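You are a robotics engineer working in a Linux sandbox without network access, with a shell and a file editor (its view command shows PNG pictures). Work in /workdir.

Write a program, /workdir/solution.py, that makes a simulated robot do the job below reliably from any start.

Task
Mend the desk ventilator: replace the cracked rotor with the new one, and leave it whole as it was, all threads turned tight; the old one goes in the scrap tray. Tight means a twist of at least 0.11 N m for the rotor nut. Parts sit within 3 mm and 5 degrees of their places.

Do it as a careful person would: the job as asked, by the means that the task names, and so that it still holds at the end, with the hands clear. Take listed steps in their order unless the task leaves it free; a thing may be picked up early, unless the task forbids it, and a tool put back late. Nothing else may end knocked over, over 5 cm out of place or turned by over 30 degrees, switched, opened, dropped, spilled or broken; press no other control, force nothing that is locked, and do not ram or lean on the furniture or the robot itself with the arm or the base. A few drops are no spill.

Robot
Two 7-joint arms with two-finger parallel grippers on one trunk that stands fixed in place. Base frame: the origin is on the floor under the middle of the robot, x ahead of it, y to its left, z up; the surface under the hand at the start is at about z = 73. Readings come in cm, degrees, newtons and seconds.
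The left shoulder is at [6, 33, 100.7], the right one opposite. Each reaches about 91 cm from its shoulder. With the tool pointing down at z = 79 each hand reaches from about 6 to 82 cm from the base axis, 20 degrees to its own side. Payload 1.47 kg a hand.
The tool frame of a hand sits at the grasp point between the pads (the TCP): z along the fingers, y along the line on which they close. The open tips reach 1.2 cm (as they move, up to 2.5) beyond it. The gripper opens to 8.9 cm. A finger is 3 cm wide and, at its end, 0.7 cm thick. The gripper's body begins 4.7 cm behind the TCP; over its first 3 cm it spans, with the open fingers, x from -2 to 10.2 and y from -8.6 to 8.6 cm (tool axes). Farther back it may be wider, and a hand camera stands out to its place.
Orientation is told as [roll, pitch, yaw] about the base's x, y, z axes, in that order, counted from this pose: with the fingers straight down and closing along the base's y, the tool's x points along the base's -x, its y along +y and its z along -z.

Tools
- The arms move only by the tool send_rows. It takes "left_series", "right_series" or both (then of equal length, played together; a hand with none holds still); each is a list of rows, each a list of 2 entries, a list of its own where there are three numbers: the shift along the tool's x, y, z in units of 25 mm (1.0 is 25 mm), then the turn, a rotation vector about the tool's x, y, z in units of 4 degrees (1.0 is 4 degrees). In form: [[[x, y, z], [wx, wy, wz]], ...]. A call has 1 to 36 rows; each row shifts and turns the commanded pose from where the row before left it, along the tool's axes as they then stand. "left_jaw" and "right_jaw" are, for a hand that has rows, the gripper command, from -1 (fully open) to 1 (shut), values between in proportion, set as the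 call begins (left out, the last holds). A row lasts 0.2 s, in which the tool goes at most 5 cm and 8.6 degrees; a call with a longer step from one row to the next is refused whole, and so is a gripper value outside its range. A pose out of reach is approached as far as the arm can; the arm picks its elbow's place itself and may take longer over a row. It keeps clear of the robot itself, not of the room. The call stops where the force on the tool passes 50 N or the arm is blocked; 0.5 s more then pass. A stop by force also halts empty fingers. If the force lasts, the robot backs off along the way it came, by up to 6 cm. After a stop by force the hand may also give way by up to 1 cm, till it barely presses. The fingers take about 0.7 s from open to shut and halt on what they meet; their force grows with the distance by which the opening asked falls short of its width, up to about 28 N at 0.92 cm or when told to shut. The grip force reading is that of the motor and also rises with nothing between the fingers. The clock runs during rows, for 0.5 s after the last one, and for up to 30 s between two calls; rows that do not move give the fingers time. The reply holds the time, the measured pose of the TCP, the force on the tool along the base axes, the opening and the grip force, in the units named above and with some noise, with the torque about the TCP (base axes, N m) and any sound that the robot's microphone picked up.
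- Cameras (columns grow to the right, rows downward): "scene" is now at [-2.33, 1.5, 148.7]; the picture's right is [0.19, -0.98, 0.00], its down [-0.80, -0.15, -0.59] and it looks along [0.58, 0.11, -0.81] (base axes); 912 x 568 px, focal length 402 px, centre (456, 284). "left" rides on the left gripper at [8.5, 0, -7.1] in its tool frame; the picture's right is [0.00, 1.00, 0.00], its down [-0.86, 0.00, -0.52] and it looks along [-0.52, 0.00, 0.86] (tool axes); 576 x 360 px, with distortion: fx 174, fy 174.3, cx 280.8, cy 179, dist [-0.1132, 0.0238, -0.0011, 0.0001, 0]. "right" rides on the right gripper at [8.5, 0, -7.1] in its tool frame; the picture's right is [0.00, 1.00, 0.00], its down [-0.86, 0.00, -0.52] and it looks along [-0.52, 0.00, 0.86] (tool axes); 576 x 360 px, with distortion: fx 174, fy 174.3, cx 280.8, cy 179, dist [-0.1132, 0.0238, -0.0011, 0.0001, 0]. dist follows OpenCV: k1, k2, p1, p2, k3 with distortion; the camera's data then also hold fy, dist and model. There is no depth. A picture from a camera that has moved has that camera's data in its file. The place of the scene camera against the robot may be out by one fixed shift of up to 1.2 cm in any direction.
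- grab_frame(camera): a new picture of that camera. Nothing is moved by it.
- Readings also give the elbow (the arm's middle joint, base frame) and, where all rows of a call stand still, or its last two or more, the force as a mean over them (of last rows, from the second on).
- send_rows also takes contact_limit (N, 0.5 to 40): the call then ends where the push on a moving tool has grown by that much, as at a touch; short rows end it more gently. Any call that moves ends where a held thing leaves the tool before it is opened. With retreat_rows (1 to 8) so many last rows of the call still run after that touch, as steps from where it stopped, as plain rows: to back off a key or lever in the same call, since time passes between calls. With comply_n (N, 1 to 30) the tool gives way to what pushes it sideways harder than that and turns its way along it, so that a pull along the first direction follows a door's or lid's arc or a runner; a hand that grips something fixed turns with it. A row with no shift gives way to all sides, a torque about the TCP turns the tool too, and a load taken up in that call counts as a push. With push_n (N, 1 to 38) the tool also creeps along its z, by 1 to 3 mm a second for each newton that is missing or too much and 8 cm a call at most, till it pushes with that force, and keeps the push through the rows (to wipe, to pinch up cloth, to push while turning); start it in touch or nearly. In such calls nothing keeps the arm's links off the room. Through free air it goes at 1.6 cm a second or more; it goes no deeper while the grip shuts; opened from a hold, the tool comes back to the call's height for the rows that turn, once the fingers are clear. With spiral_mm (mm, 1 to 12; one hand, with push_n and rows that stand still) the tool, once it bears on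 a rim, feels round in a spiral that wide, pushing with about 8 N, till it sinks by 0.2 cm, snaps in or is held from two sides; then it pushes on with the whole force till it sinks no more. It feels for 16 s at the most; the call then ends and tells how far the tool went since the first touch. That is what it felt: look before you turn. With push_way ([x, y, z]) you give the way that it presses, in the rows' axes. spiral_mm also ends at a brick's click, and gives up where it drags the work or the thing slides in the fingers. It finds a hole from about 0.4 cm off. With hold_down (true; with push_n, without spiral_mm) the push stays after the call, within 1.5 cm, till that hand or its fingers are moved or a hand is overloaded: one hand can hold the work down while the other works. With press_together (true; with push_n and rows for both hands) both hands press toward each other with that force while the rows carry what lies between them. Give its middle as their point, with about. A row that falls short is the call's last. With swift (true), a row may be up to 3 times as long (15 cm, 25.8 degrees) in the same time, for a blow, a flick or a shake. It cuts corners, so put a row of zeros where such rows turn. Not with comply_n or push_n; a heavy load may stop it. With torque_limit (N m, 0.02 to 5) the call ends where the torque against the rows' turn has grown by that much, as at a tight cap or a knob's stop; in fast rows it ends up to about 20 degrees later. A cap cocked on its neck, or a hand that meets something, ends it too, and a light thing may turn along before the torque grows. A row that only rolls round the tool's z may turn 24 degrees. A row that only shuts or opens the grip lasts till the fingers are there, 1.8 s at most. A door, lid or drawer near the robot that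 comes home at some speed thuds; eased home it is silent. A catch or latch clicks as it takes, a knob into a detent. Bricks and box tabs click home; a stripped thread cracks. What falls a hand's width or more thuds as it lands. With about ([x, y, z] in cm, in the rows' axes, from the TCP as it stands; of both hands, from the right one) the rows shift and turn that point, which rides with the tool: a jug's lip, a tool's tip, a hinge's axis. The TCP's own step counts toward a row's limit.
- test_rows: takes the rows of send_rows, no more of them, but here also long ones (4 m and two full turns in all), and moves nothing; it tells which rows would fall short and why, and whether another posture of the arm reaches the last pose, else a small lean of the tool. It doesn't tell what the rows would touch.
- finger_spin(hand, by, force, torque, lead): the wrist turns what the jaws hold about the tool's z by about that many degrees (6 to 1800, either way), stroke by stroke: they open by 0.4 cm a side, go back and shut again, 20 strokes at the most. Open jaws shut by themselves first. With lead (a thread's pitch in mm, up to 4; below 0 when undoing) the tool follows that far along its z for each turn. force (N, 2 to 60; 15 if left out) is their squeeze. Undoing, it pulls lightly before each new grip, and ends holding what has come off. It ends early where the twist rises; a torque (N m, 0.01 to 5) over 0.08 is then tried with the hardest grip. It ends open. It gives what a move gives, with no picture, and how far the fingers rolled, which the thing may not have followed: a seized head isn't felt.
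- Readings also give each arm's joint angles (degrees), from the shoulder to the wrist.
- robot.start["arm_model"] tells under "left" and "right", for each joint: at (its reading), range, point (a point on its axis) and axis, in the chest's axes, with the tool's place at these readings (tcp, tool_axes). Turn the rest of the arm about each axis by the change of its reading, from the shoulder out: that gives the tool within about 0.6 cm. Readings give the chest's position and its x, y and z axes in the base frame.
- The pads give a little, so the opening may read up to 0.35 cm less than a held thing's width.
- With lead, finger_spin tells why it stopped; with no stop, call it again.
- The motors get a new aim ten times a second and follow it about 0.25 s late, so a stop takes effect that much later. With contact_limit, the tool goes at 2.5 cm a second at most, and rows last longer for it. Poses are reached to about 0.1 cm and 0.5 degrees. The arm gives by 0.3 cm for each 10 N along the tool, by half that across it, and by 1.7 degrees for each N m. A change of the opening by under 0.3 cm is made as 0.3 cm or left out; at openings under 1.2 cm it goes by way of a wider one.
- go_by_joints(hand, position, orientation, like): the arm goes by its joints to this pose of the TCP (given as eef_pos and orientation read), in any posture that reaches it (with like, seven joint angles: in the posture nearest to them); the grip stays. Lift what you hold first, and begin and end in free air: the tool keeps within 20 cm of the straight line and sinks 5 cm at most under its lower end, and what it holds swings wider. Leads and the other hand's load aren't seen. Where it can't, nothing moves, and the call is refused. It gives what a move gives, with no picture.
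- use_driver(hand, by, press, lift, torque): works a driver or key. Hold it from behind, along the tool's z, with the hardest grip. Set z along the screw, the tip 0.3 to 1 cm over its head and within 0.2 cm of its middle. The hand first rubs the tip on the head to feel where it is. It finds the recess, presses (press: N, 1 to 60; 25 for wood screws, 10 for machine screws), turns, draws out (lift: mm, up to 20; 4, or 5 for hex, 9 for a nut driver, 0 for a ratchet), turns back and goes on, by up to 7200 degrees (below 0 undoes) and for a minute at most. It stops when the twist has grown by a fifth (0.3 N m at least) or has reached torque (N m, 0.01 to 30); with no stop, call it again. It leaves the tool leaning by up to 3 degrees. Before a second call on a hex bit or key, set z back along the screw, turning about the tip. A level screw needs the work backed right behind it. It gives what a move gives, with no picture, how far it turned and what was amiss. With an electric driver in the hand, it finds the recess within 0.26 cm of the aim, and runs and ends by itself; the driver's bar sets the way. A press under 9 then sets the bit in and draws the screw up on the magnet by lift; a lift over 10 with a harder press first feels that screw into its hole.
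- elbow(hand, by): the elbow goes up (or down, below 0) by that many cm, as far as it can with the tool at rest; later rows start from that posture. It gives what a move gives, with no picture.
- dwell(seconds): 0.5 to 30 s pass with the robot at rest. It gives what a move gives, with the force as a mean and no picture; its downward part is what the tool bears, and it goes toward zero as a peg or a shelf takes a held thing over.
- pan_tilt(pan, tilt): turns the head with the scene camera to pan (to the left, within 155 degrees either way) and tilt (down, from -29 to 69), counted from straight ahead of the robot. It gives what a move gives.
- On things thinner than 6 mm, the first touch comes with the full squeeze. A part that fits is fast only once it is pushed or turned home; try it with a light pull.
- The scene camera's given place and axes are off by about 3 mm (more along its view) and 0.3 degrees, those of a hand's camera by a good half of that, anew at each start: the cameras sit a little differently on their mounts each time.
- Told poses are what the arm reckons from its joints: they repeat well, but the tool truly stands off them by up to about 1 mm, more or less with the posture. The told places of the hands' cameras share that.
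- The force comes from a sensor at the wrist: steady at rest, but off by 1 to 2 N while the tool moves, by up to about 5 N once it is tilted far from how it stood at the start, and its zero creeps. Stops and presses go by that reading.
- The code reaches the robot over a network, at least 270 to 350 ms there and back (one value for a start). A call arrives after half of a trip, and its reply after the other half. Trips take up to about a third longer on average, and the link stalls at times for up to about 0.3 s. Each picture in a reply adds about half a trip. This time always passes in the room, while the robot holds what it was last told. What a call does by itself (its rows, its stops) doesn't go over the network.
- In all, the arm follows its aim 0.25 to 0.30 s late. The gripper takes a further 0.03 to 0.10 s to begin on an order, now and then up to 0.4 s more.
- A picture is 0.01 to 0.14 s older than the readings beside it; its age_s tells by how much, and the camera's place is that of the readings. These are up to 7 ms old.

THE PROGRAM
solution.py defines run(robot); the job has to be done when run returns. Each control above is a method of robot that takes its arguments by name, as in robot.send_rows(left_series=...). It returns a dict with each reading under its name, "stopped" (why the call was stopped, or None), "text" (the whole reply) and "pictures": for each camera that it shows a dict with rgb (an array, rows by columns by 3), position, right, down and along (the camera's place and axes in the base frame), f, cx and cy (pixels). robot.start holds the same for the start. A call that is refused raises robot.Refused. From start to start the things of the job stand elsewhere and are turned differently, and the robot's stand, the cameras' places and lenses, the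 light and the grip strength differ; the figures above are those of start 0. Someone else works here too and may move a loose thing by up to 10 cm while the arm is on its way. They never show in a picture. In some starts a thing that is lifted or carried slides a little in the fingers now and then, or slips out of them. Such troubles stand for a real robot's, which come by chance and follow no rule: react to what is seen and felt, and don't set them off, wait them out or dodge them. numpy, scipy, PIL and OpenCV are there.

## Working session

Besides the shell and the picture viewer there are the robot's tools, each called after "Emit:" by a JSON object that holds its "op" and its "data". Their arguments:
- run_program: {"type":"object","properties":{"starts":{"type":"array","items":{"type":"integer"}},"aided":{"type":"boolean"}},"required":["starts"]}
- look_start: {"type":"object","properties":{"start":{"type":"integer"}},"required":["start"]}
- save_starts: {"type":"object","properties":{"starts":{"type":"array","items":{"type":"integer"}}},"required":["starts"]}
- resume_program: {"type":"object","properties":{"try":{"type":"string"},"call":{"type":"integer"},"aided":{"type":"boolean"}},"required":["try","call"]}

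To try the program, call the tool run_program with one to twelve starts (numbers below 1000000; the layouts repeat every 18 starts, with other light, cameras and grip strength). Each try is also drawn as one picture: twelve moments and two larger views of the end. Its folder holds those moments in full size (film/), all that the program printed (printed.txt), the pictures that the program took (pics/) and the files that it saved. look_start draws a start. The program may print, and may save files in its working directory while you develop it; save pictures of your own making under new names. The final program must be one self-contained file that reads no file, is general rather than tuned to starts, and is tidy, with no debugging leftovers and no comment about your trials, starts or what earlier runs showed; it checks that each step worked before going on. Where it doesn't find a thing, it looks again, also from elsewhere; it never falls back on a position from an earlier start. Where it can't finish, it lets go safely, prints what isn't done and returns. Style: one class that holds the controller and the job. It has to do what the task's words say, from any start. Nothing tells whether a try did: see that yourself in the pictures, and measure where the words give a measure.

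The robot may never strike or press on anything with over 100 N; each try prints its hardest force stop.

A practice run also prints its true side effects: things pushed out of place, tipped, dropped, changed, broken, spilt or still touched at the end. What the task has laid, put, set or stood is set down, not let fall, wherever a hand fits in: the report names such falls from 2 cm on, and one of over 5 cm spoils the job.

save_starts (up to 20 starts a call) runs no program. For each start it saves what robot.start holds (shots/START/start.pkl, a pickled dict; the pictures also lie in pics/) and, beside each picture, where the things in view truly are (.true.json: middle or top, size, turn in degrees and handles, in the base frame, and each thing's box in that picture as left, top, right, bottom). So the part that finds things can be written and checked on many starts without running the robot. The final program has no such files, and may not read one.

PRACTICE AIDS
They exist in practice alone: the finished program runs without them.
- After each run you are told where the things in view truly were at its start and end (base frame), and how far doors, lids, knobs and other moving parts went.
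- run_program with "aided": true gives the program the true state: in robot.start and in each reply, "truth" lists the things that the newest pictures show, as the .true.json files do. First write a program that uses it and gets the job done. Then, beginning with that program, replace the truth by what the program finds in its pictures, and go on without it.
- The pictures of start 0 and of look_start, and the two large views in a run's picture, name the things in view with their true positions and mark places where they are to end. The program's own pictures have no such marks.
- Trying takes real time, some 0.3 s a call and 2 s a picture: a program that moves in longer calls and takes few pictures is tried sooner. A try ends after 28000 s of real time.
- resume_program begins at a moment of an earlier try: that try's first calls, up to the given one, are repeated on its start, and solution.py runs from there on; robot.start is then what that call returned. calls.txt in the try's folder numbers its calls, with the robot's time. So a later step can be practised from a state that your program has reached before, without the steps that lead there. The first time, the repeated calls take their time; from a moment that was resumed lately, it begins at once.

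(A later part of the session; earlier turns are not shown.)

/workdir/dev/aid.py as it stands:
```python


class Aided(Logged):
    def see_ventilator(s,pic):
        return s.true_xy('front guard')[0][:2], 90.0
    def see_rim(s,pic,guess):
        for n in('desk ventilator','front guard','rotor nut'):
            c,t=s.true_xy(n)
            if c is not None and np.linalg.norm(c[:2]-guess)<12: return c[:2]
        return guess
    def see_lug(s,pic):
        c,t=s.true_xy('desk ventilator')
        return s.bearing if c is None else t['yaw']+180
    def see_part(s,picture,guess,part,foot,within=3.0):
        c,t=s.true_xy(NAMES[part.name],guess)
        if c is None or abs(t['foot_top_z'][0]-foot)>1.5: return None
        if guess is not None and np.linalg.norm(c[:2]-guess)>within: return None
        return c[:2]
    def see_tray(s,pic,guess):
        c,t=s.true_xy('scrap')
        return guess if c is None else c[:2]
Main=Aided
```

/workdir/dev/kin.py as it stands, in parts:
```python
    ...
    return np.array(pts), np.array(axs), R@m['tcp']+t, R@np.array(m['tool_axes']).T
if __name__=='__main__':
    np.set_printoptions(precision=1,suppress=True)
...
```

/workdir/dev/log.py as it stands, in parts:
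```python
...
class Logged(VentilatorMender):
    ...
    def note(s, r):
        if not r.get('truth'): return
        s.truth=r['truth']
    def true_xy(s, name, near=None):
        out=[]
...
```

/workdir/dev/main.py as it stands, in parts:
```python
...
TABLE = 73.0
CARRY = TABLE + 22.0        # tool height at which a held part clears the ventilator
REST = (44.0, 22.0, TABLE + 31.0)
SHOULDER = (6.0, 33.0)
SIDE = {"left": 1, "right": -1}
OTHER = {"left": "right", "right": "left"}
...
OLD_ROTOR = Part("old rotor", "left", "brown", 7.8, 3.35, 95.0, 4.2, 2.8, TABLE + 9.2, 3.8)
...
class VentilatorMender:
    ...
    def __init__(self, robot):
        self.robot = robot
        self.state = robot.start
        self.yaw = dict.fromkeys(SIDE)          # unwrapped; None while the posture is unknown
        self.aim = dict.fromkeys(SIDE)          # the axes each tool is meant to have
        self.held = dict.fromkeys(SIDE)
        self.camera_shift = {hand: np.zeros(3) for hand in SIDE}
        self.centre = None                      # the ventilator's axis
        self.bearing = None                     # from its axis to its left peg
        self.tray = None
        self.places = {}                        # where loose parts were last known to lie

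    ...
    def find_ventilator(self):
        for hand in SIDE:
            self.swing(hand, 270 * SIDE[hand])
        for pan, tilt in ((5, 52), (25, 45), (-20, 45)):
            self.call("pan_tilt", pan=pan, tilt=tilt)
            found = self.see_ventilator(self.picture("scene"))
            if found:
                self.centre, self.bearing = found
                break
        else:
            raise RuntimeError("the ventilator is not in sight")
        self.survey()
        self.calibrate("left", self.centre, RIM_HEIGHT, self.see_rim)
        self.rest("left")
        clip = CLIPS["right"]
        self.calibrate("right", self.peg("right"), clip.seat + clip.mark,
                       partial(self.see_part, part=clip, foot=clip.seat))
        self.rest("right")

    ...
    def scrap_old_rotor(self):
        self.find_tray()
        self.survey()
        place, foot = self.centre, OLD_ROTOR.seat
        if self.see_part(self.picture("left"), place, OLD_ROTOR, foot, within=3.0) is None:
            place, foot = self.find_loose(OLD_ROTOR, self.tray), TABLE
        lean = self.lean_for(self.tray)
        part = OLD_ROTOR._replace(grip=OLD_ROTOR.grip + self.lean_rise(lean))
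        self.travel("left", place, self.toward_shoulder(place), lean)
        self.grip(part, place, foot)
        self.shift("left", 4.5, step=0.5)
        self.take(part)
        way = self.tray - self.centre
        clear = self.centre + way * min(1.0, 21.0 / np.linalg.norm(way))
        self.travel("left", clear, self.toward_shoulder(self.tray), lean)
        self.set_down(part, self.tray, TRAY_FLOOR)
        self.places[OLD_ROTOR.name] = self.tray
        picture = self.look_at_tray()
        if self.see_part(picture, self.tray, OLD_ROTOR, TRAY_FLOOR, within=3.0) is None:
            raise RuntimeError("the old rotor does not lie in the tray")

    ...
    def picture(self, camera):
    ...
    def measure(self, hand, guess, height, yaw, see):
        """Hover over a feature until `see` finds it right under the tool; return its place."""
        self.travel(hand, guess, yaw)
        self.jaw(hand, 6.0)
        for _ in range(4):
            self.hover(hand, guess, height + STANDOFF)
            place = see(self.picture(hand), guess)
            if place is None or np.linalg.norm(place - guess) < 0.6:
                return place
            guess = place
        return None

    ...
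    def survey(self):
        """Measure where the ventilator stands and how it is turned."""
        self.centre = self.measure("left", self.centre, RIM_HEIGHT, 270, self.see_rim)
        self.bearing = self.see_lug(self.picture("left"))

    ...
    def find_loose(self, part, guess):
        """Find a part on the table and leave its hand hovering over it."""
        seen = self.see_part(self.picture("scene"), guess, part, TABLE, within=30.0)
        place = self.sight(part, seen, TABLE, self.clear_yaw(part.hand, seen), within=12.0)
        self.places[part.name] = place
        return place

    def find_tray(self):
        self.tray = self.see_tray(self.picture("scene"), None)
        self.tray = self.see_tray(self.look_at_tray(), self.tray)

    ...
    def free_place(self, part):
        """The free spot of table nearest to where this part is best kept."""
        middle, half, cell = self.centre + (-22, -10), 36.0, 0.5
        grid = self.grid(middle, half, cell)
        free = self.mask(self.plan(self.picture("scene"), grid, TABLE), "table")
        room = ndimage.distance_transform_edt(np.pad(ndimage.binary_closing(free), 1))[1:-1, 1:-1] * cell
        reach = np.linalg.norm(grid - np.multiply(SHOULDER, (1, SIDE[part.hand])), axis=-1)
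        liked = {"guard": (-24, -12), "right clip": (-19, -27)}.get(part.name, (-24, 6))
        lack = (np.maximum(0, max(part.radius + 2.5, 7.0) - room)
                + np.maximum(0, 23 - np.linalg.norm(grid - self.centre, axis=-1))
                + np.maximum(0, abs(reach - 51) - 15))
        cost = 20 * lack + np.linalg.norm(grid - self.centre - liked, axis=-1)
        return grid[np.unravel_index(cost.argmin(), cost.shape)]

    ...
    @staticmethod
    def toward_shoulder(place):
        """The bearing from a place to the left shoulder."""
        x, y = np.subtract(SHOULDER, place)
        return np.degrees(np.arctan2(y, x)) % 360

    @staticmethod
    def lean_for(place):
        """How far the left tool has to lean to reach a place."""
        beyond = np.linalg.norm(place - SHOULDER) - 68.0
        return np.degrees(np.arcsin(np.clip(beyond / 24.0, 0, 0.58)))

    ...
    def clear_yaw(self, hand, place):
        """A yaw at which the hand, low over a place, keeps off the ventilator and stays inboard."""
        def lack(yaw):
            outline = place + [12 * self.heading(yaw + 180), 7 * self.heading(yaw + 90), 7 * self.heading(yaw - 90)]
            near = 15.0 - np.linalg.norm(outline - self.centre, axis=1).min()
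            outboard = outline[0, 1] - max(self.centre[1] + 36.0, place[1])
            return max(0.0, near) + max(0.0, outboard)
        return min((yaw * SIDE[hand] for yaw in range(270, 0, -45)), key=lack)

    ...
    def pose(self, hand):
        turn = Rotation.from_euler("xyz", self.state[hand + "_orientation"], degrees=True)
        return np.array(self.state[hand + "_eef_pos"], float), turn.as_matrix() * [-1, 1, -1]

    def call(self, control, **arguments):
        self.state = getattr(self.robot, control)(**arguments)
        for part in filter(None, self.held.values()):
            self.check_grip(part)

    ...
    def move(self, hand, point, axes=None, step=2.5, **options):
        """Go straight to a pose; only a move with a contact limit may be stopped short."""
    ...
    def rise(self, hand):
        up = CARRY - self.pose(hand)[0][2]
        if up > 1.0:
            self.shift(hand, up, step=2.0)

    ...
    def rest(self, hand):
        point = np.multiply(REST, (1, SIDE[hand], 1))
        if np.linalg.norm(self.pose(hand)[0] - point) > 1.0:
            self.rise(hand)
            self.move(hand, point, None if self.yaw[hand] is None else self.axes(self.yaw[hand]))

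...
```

```bash
cd /workdir; cat > dev/pk.py <<'E'
import sys,pickle,cv2,glob,numpy as np
# pk.py run_glob where_substring cols scale -> /tmp/a.png
def load(f):
    d=pickle.load(open(f,'rb')); d['pic']['rgb']=cv2.imdecode(d['pic'].pop('png'),1); d['file']=f; return d
if __name__=='__main__':
    ims=[]
    for f in sorted(glob.glob(f'/workdir/runs/{sys.argv[1]}/p[0-9]*.pkl')):
        d=load(f)
        sel=sys.argv[2]
        if (sel[0].isdigit() and str(int(f[-7:-4])) in sel.split(',')) or (not sel[0].isdigit() and all(w in d['cam']+':'+'>'.join(d['where']) for w in sel.split('+'))):
            im=d['pic']['rgb'][...,::-1]; sc=float(sys.argv[4])*576/im.shape[1]
            im=cv2.resize(im,(int(576*float(sys.argv[4])),int(360*float(sys.argv[4]))),interpolation=cv2.INTER_AREA)
            cv2.putText(im,f.split('/')[-2]+' '+f[-7:-4],(2,12),0,0.4,(0,255,255),1); ims.append(im)
    c=int(sys.argv[3]); ims+= [ims[0]*0]*(-len(ims)%c)
    cv2.imwrite('/tmp/a.png',np.vstack([np.hstack(ims[i:i+c]) for i in range(0,len(ims),c)]))
E
grep -v '>jaw\|>hover\|>settle\|>rise\|>rest' runs/024_start0/printed.txt | cut -c1-230 | sed 's/ o=\[[^]]*\]//' | head -90
```

```text
#1 6.0 find_ventilator>swing l  p=[44.02,22.06,103.98] F=[-0.2,-0.1,0.1] Tz=0.0 gap=8.88 J=[14,-16,2,122,1,75,105] 
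#2 11.9 find_ventilator>swing r  p=[43.96,-21.96,104.0] F=[0.1,-0.6,-0.1] Tz=0.0 gap=8.88 J=[15,-16,1,122,0,75,106] 
#3 13.3 find_ventilator l  p=[44.01,22.05,104.0] F=[-0.2,0.0,0.1] Tz=0.0 gap=8.88 J=[14,-16,2,122,1,75,105] 
#4 PIC 1 scene find_ventilator
#5 17.2 find_ventilator>survey>measure>travel l  p=[59.07,-1.91,96.95] F=[-0.3,0.1,0.5] Tz=0.0 gap=8.88 J=[27,34,10,69,-6,77,126] 
#8 PIC 2 left find_ventilator>survey>measure
#9 PIC 3 left find_ventilator>survey
#11 29.3 find_ventilator>calibrate>measure>travel>swing l  p=[44.0,22.05,104.03] F=[-0.1,0.0,0.2] Tz=0.01 gap=6.0 J=[17,-16,-1,122,0,74,-73] 
#12 32.6 find_ventilator>calibrate>measure>travel l  p=[58.85,-2.14,96.91] F=[0.0,0.0,0.2] Tz=0.0 gap=6.0 J=[29,34,8,69,-4,77,-54] 
#14 PIC 4 left find_ventilator>calibrate>measure
#16 42.7 find_ventilator>calibrate>measure>travel>swing l  p=[43.99,22.04,104.03] F=[0.0,0.2,0.4] Tz=0.01 gap=6.0 J=[14,-16,2,122,1,74,106] 
#17 46.1 find_ventilator>calibrate>measure>travel l  p=[58.93,-2.09,96.91] F=[-0.3,-0.3,0.1] Tz=0.0 gap=6.0 J=[27,35,10,69,-6,77,126] 
#19 PIC 5 left find_ventilator>calibrate>measure
#21 56.2 find_ventilator>calibrate>measure>travel>swing r  p=[43.95,-21.97,103.97] F=[0.0,-0.7,-0.1] Tz=0.0 gap=8.88 J=[17,-16,0,122,0,74,-74] 
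#22 58.7 find_ventilator>calibrate>measure>travel r  p=[59.06,-12.84,97.03] F=[0.3,-0.5,0.4] Tz=0.0 gap=8.88 J=[19,19,2,92,-1,69,-68] 
#25 PIC 6 right find_ventilator>calibrate>measure
#27 69.3 find_ventilator>calibrate>measure>travel>swing r  p=[43.93,-22.04,103.96] F=[-0.2,-0.4,-0.4] Tz=-0.01 gap=6.0 J=[16,-16,0,122,0,75,106] 
#28 72.0 find_ventilator>calibrate>measure>travel r  p=[59.06,-12.66,97.02] F=[-0.3,-0.7,-0.4] Tz=-0.01 gap=6.0 J=[18,19,3,92,-1,69,112] 
#30 PIC 7 right find_ventilator>calibrate>measure
#32 79.6 take_clip_off>survey>measure>travel l  p=[59.18,-1.95,97.1] F=[-0.1,-0.1,0.3] Tz=0.02 gap=6.0 J=[27,35,10,68,-6,77,127] 
#34 PIC 8 left take_clip_off>survey>measure
#35 PIC 9 left take_clip_off>survey
#38 90.2 take_clip_off>hold_ventilator r  p=[58.37,-2.82,98.68] F=[-0.3,-0.8,-2.1] Tz=0.0 gap=0.0 J=[21,11,6,109,16,40,62] 
#39 91.5 take_clip_off>hold_ventilator r  p=[58.41,-2.94,94.23] F=[-0.1,-0.2,-1.5] Tz=0.0 gap=0.0 J=[21,14,7,112,18,33,59] 
#40 94.2 take_clip_off>hold_ventilator>touch r  p=[58.39,-2.88,92.79] F=[0.1,-0.6,-1.0] Tz=0.02 gap=0.0 J=[21,15,7,113,18,31,58] ['TOUCH']
#41 98.1 take_clip_off>hold_ventilator r {'push_n': 30} p=[58.27,-2.86,92.61] F=[-2.9,-0.9,29.6] Tz=0.06 gap=0.0 J=[21,13,8,118,19,22,56] 
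#42 101.6 take_clip_off>sight>measure>travel l  p=[59.04,8.85,97.02] F=[0.1,-0.1,0.0] Tz=0.01 gap=6.0 J=[19,22,7,88,-3,70,117] 
#44 PIC 10 left take_clip_off>sight>measure
#48 109.9 take_clip_off>grip l  p=[59.05,8.82,89.25] F=[0.0,-0.2,0.0] Tz=0.01 gap=4.21 J=[19,26,7,95,-3,59,117] 
#50 115.1 take_clip_off>shift l  p=[59.05,8.8,91.73] F=[-0.4,-0.2,-0.2] Tz=0.01 gap=2.16 J=[19,24,7,93,-3,63,117] ['heard: pop']
#54 PIC 11 scene take_clip_off>put_aside>park>free_place
#55 125.3 take_clip_off>put_aside>park>travel l  p=[28.42,-2.42,94.86] F=[-0.3,-0.1,-0.2] Tz=0.01 gap=2.16 J=[35,-9,22,129,4,59,145] inhand [0.12,-0.02,2.06] tilt 0 
#56 127.4 take_clip_off>put_aside>park>set_down l  p=[28.53,-2.59,84.24] F=[-0.1,-0.2,0.2] Tz=0.0 gap=2.16 J=[34,2,23,137,-1,41,149] inhand [0.09,-0.03,1.94] tilt 2 
#57 131.7 take_clip_off>put_aside>park>set_down l  p=[28.56,-2.42,78.19] F=[-0.1,-0.2,0.2] Tz=0.01 gap=2.16 J=[35,11,21,139,-8,31,153] inhand [0.12,-0.06,1.99] tilt 2 
#58 135.1 take_clip_off>put_aside>park>set_down>touch l  p=[28.57,-2.53,76.1] F=[0.0,-0.3,0.0] Tz=0.01 gap=2.16 J=[36,15,20,139,-11,27,156] inhand [0.13,-0.07,2.0] tilt 2 ['TOUCH']
#60 138.0 take_clip_off>put_aside>park>set_down>release>shift l  p=[28.53,-2.45,79.09] F=[-0.1,-0.3,-0.3] Tz=0.01 gap=3.73 J=[36,10,21,139,-7,32,153] 
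#62 144.2 take_clip_off>survey>measure>travel l  p=[59.02,-2.13,94.82] F=[0.0,-0.1,-0.5] Tz=0.0 gap=3.73 J=[26,36,12,71,-7,74,127] 
#65 PIC 12 left take_clip_off>survey>measure
#66 PIC 13 left take_clip_off>survey
#69 156.2 take_clip_off>hold_ventilator l  p=[58.37,-1.19,98.67] F=[-0.1,-0.1,-0.3] Tz=0.07 gap=0.0 J=[19,14,12,104,12,40,68] 
#70 157.5 take_clip_off>hold_ventilator l  p=[58.36,-1.13,94.23] F=[-0.4,-0.4,0.1] Tz=0.1 gap=0.0 J=[20,17,12,108,11,32,67] 
#71 160.1 take_clip_off>hold_ventilator>touch l  p=[58.34,-1.1,92.9] F=[0.0,-0.4,0.5] Tz=0.08 gap=0.0 J=[20,18,12,109,12,30,67] ['TOUCH']
#72 163.9 take_clip_off>hold_ventilator l {'push_n': 30} p=[58.22,-1.12,92.75] F=[-1.9,-0.7,28.9] Tz=0.07 gap=0.0 J=[21,17,11,114,10,23,68] 
#73 166.7 take_clip_off>sight>measure>travel r  p=[59.02,-12.8,96.98] F=[0.1,-0.7,-0.1] Tz=0.0 gap=0.0 J=[18,19,3,92,-1,70,112] 
#76 PIC 14 right take_clip_off>sight>measure
#79 176.0 take_clip_off>grip r  p=[59.04,-12.89,89.18] F=[0.0,-0.5,0.2] Tz=0.0 gap=4.21 J=[18,23,3,100,-1,58,112] 
#81 182.5 take_clip_off>shift r  p=[59.03,-12.85,91.65] F=[-0.6,-0.4,-0.2] Tz=-0.01 gap=2.16 J=[18,22,3,97,-1,62,112] ['heard: pop']
#85 PIC 15 scene take_clip_off>put_aside>park>free_place
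#86 192.2 take_clip_off>put_aside>park>travel r  p=[41.96,-29.03,95.01] F=[-0.2,-0.5,-0.2] Tz=-0.01 gap=2.16 J=[11,-20,-4,140,-2,60,98] inhand [-0.14,-0.05,2.11] tilt 0 
#87 194.2 take_clip_off>put_aside>park>set_down r  p=[42.08,-28.97,84.14] F=[-0.1,-0.7,-0.4] Tz=0.0 gap=2.16 J=[10,-8,-4,149,-1,40,97] inhand [-0.18,-0.02,2.14] tilt 0 
#88 197.7 take_clip_off>put_aside>park>set_down r  p=[41.99,-28.98,78.13] F=[-0.2,-0.6,-0.5] Tz=-0.01 gap=2.16 J=[10,2,-4,151,0,27,96] inhand [-0.09,-0.02,2.13] tilt 0 
#89 201.1 take_clip_off>put_aside>park>set_down>touch r  p=[42.04,-28.99,76.16] F=[-0.2,-0.5,-0.3] Tz=0.0 gap=2.16 J=[10,6,-4,151,0,23,96] inhand [-0.09,-0.07,2.06] tilt 0 ['TOUCH']
#91 204.0 take_clip_off>put_aside>park>set_down>release>shift r  p=[41.9,-29.01,79.21] F=[-0.4,-0.8,-0.4] Tz=-0.01 gap=3.73 J=[10,0,-4,151,0,29,97] 
#94 211.9 take_guard_off>survey>measure>travel l  p=[59.04,-2.06,97.04] F=[0.2,-0.1,0.5] Tz=0.0 gap=0.0 J=[27,35,10,68,-6,77,126] 
#97 PIC 16 left take_guard_off>survey>measure
#98 PIC 17 left take_guard_off>survey
#99 217.1 take_guard_off>sight>measure>travel l  p=[58.84,-2.1,95.05] F=[0.0,-0.2,-0.2] Tz=0.01 gap=6.05 J=[27,34,10,72,-6,74,126] 
#101 PIC 18 left take_guard_off>sight>measure
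#103 222.5 take_guard_off>grip l  p=[58.95,-2.03,91.65] F=[-0.2,-0.2,0.0] Tz=0.02 gap=6.05 J=[27,36,9,76,-6,69,126] 
#105 226.6 take_guard_off>shift l  p=[58.92,-2.01,93.25] F=[-0.1,-0.3,-0.7] Tz=0.0 gap=4.12 J=[27,35,9,74,-6,71,126] 
#107 PIC 19 scene take_guard_off>put_aside>park>free_place
      CHANGED front guard [58.9, -2.0, 87.9] -91.0 -> [58.9, -1.9, 91.2] -91.0 0
#108 231.5 take_guard_off>put_aside>park>travel l  p=[35.9,-15.1,95.04] F=[0.1,0.0,-0.7] Tz=0.01 gap=4.12 J=[45,20,15,95,-6,66,152] inhand [0.1,-0.01,3.74] tilt 0 
#109 233.2 take_guard_off>put_aside>park>set_down l  p=[35.92,-14.96,87.12] F=[-0.4,0.0,-1.1] Tz=0.01 gap=4.12 J=[46,24,14,102,-7,55,153] inhand [0.05,-0.02,3.72] tilt 0 
#110 236.6 take_guard_off>put_aside>park>set_down l  p=[36.0,-14.98,81.34] F=[-0.1,-0.2,-0.6] Tz=0.01 gap=4.12 J=[45,30,15,104,-10,47,154] inhand [0.08,-0.1,3.74] tilt 0 
#111 240.0 take_guard_off>put_aside>park>set_down>touch l  p=[36.0,-15.06,79.21] F=[0.0,-0.2,-0.3] Tz=0.01 gap=4.12 J=[45,32,14,105,-11,45,155] inhand [0.06,-0.1,3.71] tilt 0 ['TOUCH']
#113 242.8 take_guard_off>put_aside>park>set_down>release>shift l  p=[35.97,-15.0,82.2] F=[0.1,-0.3,-0.2] Tz=0.01 gap=5.73 J=[45,29,15,104,-9,48,154] 
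#115 248.3 unscrew_nut>survey>measure>travel l  p=[58.92,-1.98,95.08] F=[-0.1,-0.5,-0.1] Tz=0.01 gap=5.73 J=[28,34,8,72,-4,74,126] 
#117 PIC 20 left unscrew_nut>survey>measure
      CHANGED front guard [58.9, -1.9, 91.2] -91.0 -> [35.9, -15.0, 75.4] -91.0 0
#118 PIC 21 left unscrew_nut>survey
#119 251.7 unscrew_nut>sight>measure>travel l  p=[58.97,-2.03,94.99] F=[0.2,-0.2,-0.2] Tz=0.01 gap=5.73 J=[28,34,8,72,-4,74,126] 
#121 PIC 22 left unscrew_nut>sight>measure
#124 258.1 unscrew_nut>grip l  p=[58.91,-2.04,87.8] F=[0.3,-0.3,0.0] Tz=0.02 gap=4.92 J=[28,37,7,80,-5,63,126] 
#126 330.2 unscrew_nut>spin l {'by': -1800} p=[58.98,-1.91,88.06] F=[0.1,-0.1,0.0] Tz=0.0 gap=4.53 J=[42,38,-13,79,10,65,159] ['fingers rolled: -761.0','strokes: 6']
#127 394.4 unscrew_nut>spin l {'by': -1800} p=[58.92,-1.93,88.31] F=[-0.1,-0.3,0.1] Tz=0.0 gap=4.49 J=[45,37,-16,80,11,64,158] ['fingers rolled: -720.0','strokes: 5']
#128 456.3 unscrew_nut>spin l {'by': -1800} p=[58.98,-1.86,89.07] F=[0.0,-0.1,0.0] Tz=-0.01 gap=2.99 J=[46,37,-17,79,12,65,158] ['fingers rolled: -720.0','strokes: 5','stopped: it has come off its thread and is
#129 458.2 unscrew_nut>shift l  p=[58.95,-1.9,90.13] F=[0.1,-0.2,0.1] Tz=-0.01 gap=2.99 J=[46,37,-17,78,11,67,158] 
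#131 PIC 23 scene unscrew_nut>put_aside>park>free_place
      CHANGED rotor nut [58.9, -2.0, 86.0] -91.0 -> [58.9, -1.9, 93.1] -51.0 0
#133 465.8 unscrew_nut>put_aside>park>travel>swing l  p=[43.99,22.02,104.0] F=[0.0,-0.1,0.3] Tz=0.0 gap=2.99 J=[16,-16,0,122,0,75,106] inhand [-0.02,0.01,1.9] tilt 1 
#134 471.3 unscrew_nut>put_aside>park>travel l  p=[24.74,-28.48,96.92] F=[0.2,0.0,0.3] Tz=-0.01 gap=2.99 J=[56,39,28,66,-17,80,172] inhand [-0.02,-0.04,1.92] tilt 1 
#135 473.5 unscrew_nut>put_aside>park>set_down l  p=[24.94,-28.5,83.96] F=[-0.1,0.2,0.4] Tz=0.0 gap=2.99 J=[56,44,24,79,-19,62,173] inhand [0.0,-0.04,1.86] tilt 1 
#136 477.1 unscrew_nut>put_aside>park>set_down l  p=[24.93,-28.51,77.86] F=[0.1,0.1,0.2] Tz=-0.01 gap=2.99 J=[60,48,17,81,-16,54,172] inhand [0.01,-0.03,1.86] tilt 1 
#137 480.6 unscrew_nut>put_aside>park>set_down>touch l  p=[24.93,-28.48,75.9] F=[0.0,0.2,0.9] Tz=-0.01 gap=2.99 J=[63,49,13,81,-13,51,170] inhand [0.08,-0.03,1.9] tilt 1 ['TOUCH']
#139 483.5 unscrew_nut>put_aside>park>set_down>release>shift l  p=[24.92,-28.41,78.9] F=[0.1,0.1,0.3] Tz=-0.02 gap=4.6 J=[63,46,14,81,-12,54,169] 
#140 PIC 24 scene scrap_old_rotor>find_tray
      CHANGED rotor nut [58.9, -1.9, 93.1] -51.0 -> [24.9, -28.4, 74.0] -92.0 0
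Traceback (most recent call last):
```

```bash
cd /workdir && python3 dev/pk.py 024_start0 1,2,4,6,7,10,13,18,20,22,23,24 3 1.0
```

```text
(no output)
```

View /tmp/a.png

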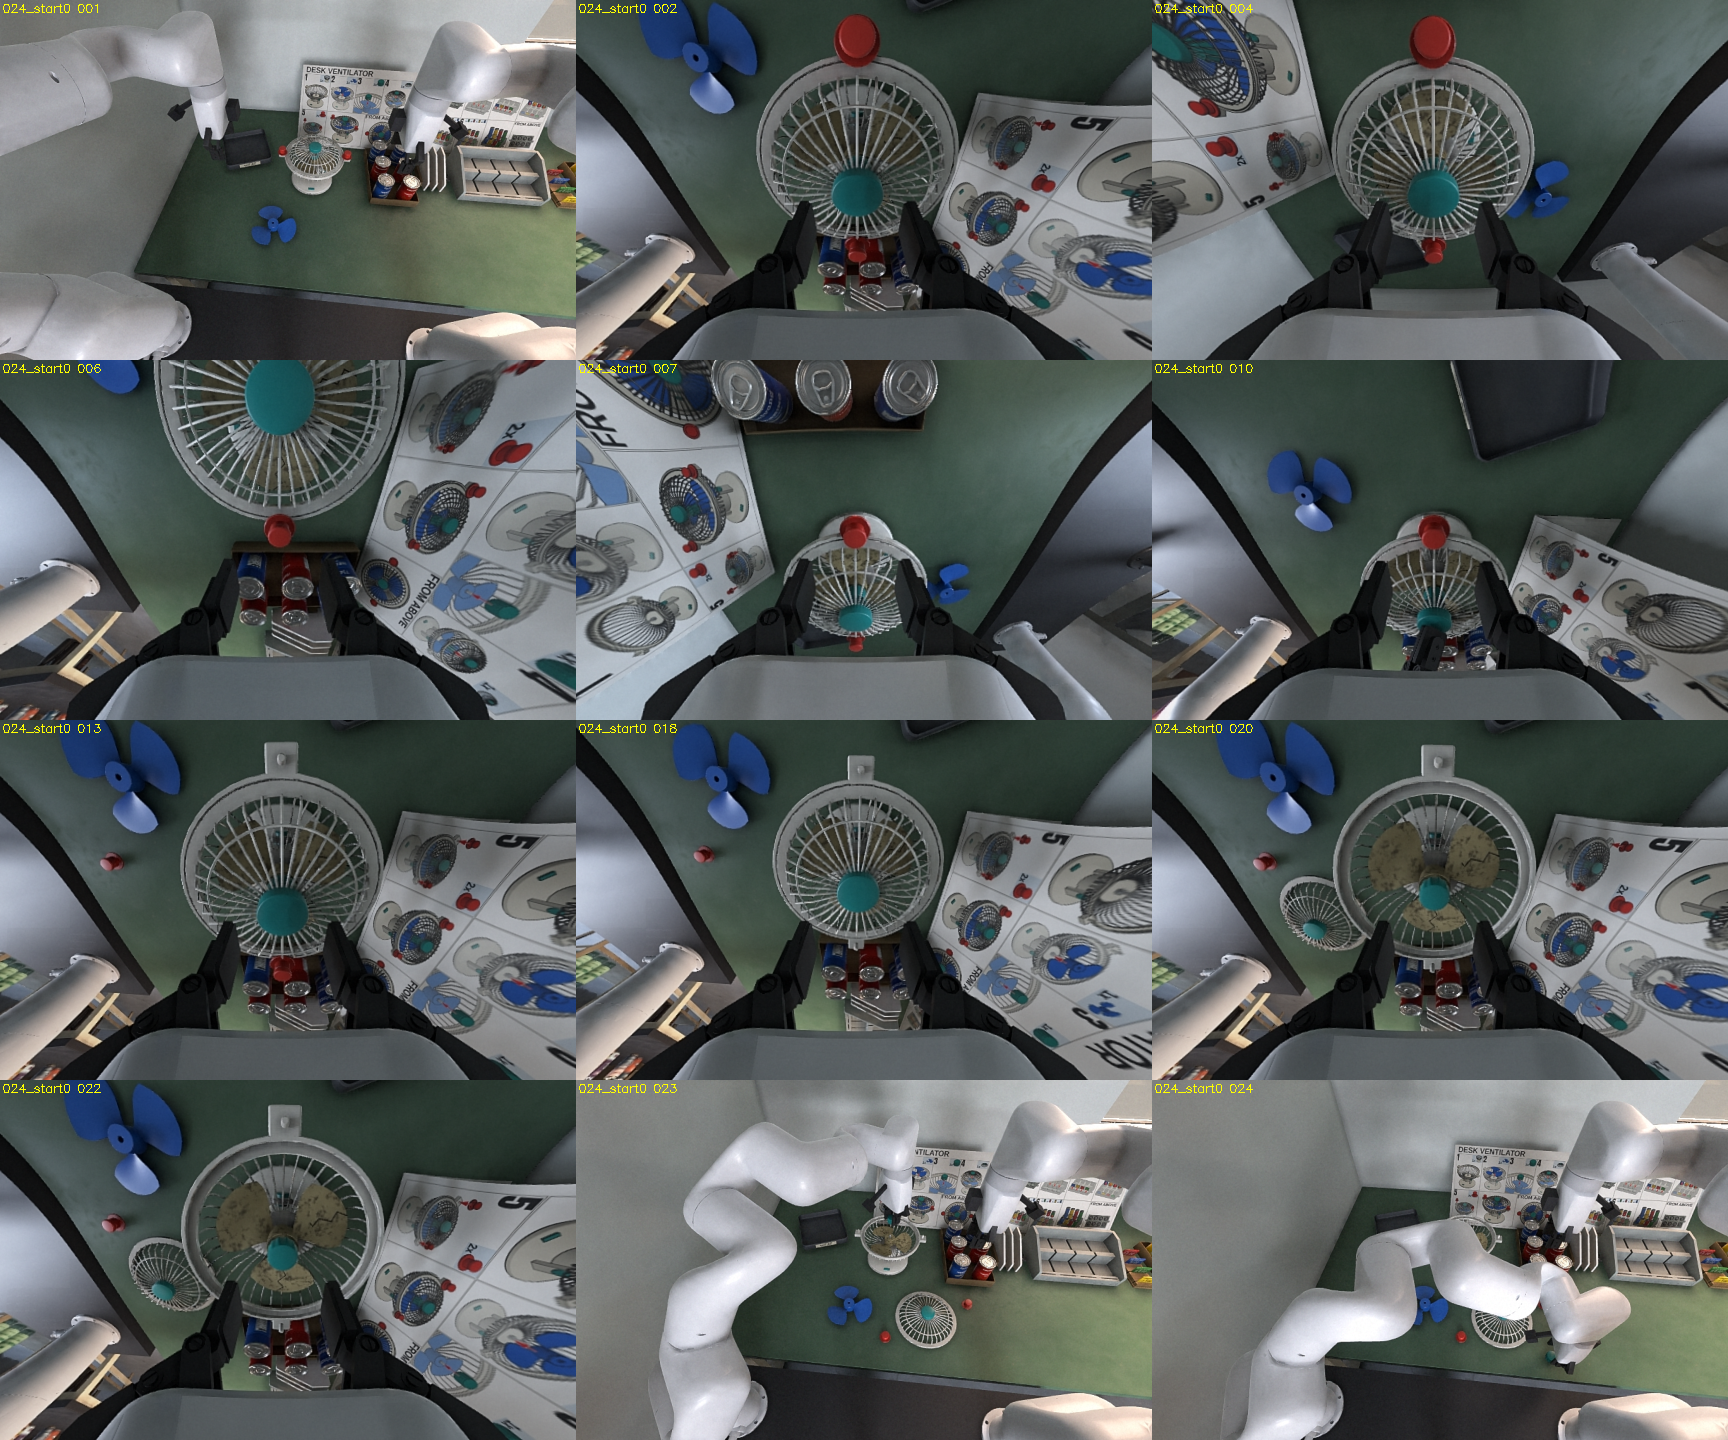

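```bash
cd /workdir && python3 - <<'E'
import re
s=open('dev/main.py').read()
def rep(a,b,n=1):
    global s
    assert s.count(a)>=1,a
    s=s.replace(a,b)
rep('''REST = (44.0, 22.0, TABLE + 31.0)
SHOULDER = (6.0, 33.0)
''','''REST = {"left": (44.0, 22.0, TABLE + 31.0), "right": (44.0, -42.0, TABLE + 31.0)}
SHOULDER = {"left": (6.0, 33.0), "right": (6.0, -33.0)}
''')
rep('''        self.find_tray()
        self.survey()
        place, foot = self.centre, OLD_ROTOR.seat
        if self.see_part(self.picture("left"), place, OLD_ROTOR, foot, within=3.0) is None:
            place, foot = self.find_loose(OLD_ROTOR, self.tray), TABLE
''','''        self.survey()
        place, foot = self.centre, OLD_ROTOR.seat
        seated = self.see_part(self.view, place, OLD_ROTOR, foot, within=3.0) is not None
        self.find_tray()
        if not seated:
            place, foot = self.find_loose(OLD_ROTOR, self.tray), TABLE
''')
rep('self.see_lug(self.picture("left"))','self.see_lug(self.view)')
rep('''            place = see(self.picture(hand), guess)
''','''            self.view = self.picture(hand)
            place = see(self.view, guess)
''')
rep('''        self.centre = None  ''','''        self.view = None                        # the picture of the latest measurement
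        self.centre = None  ''')
rep('grid - np.multiply(SHOULDER, (1, SIDE[part.hand]))','grid - SHOULDER[part.hand]')
rep('max(part.radius + 2.5, 7.0)','max(part.radius + 2.5, 6.0)')
rep('abs(reach - 51) - 15','abs(reach - 49.5) - 14.5')
rep('''    def toward_shoulder(place):
        """The bearing from a place to the left shoulder."""
        x, y = np.subtract(SHOULDER, place)
        return np.degrees(np.arctan2(y, x)) % 360
''','''    def toward_shoulder(place, hand="left"):
        """The bearing from a place to a shoulder; mirrored for the right one."""
        x, y = np.subtract(SHOULDER[hand], place[:2])
        return np.degrees(np.arctan2(SIDE[hand] * y, x)) % 360
''')
rep('place - SHOULDER)','place - SHOULDER["left"])')
rep('''        return min((yaw * SIDE[hand] for yaw in range(270, 0, -45)), key=lack)''','''        middle = self.toward_shoulder(place, hand)      # the yaw at which the wrist joint is centred
        return min((yaw * SIDE[hand] for yaw in range(270, 0, -45) if abs(yaw - middle) < 135), key=lack)''')
rep('''        point = np.multiply(REST, (1, SIDE[hand], 1))
        if np.linalg.norm(self.pose(hand)[0] - point) > 1.0:
            self.rise(hand)
            self.move(hand, point, None''','''        if np.linalg.norm(self.pose(hand)[0] - REST[hand]) > 1.0:
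            self.rise(hand)
            self.move(hand, REST[hand], None''')
rep('''        point = np.multiply(REST, (1, SIDE[hand], 1))
        self.call("go_by_joints", hand=hand, position=point.tolist(),
                  orientation=[0, 0, (yaw + 180) % 360 - 180],
                  like=[16, -16, 0, 122, 0, 75, SIDE[hand] * yaw - 164])''','''        middle = self.toward_shoulder(REST[hand], hand)
        self.call("go_by_joints", hand=hand, position=list(REST[hand]),
                  orientation=[0, 0, (yaw + 180) % 360 - 180],
                  like=[180 - middle, -16, 0, 122, 0, 75, SIDE[hand] * yaw - middle])''')
open('dev/main.py','w').write(s)
s=open('dev/log.py').read()
rep('''        s.truth=r['truth']
''','''        new=r['truth']; keep=[]
        for t in s.truth or []:
            same=[n for n in new if n['name']==t['name']]
            if not same or (t['name']=='guard clip' and len(same)==1 and abs(same[0]['centre'][1]-t['centre'][1])>8): keep.append(t)
        s.truth=new+keep
''')
open('dev/log.py','w').write(s)
E
cat dev/main.py dev/log.py dev/aid.py > solution.py
```

```text
(no output)
```

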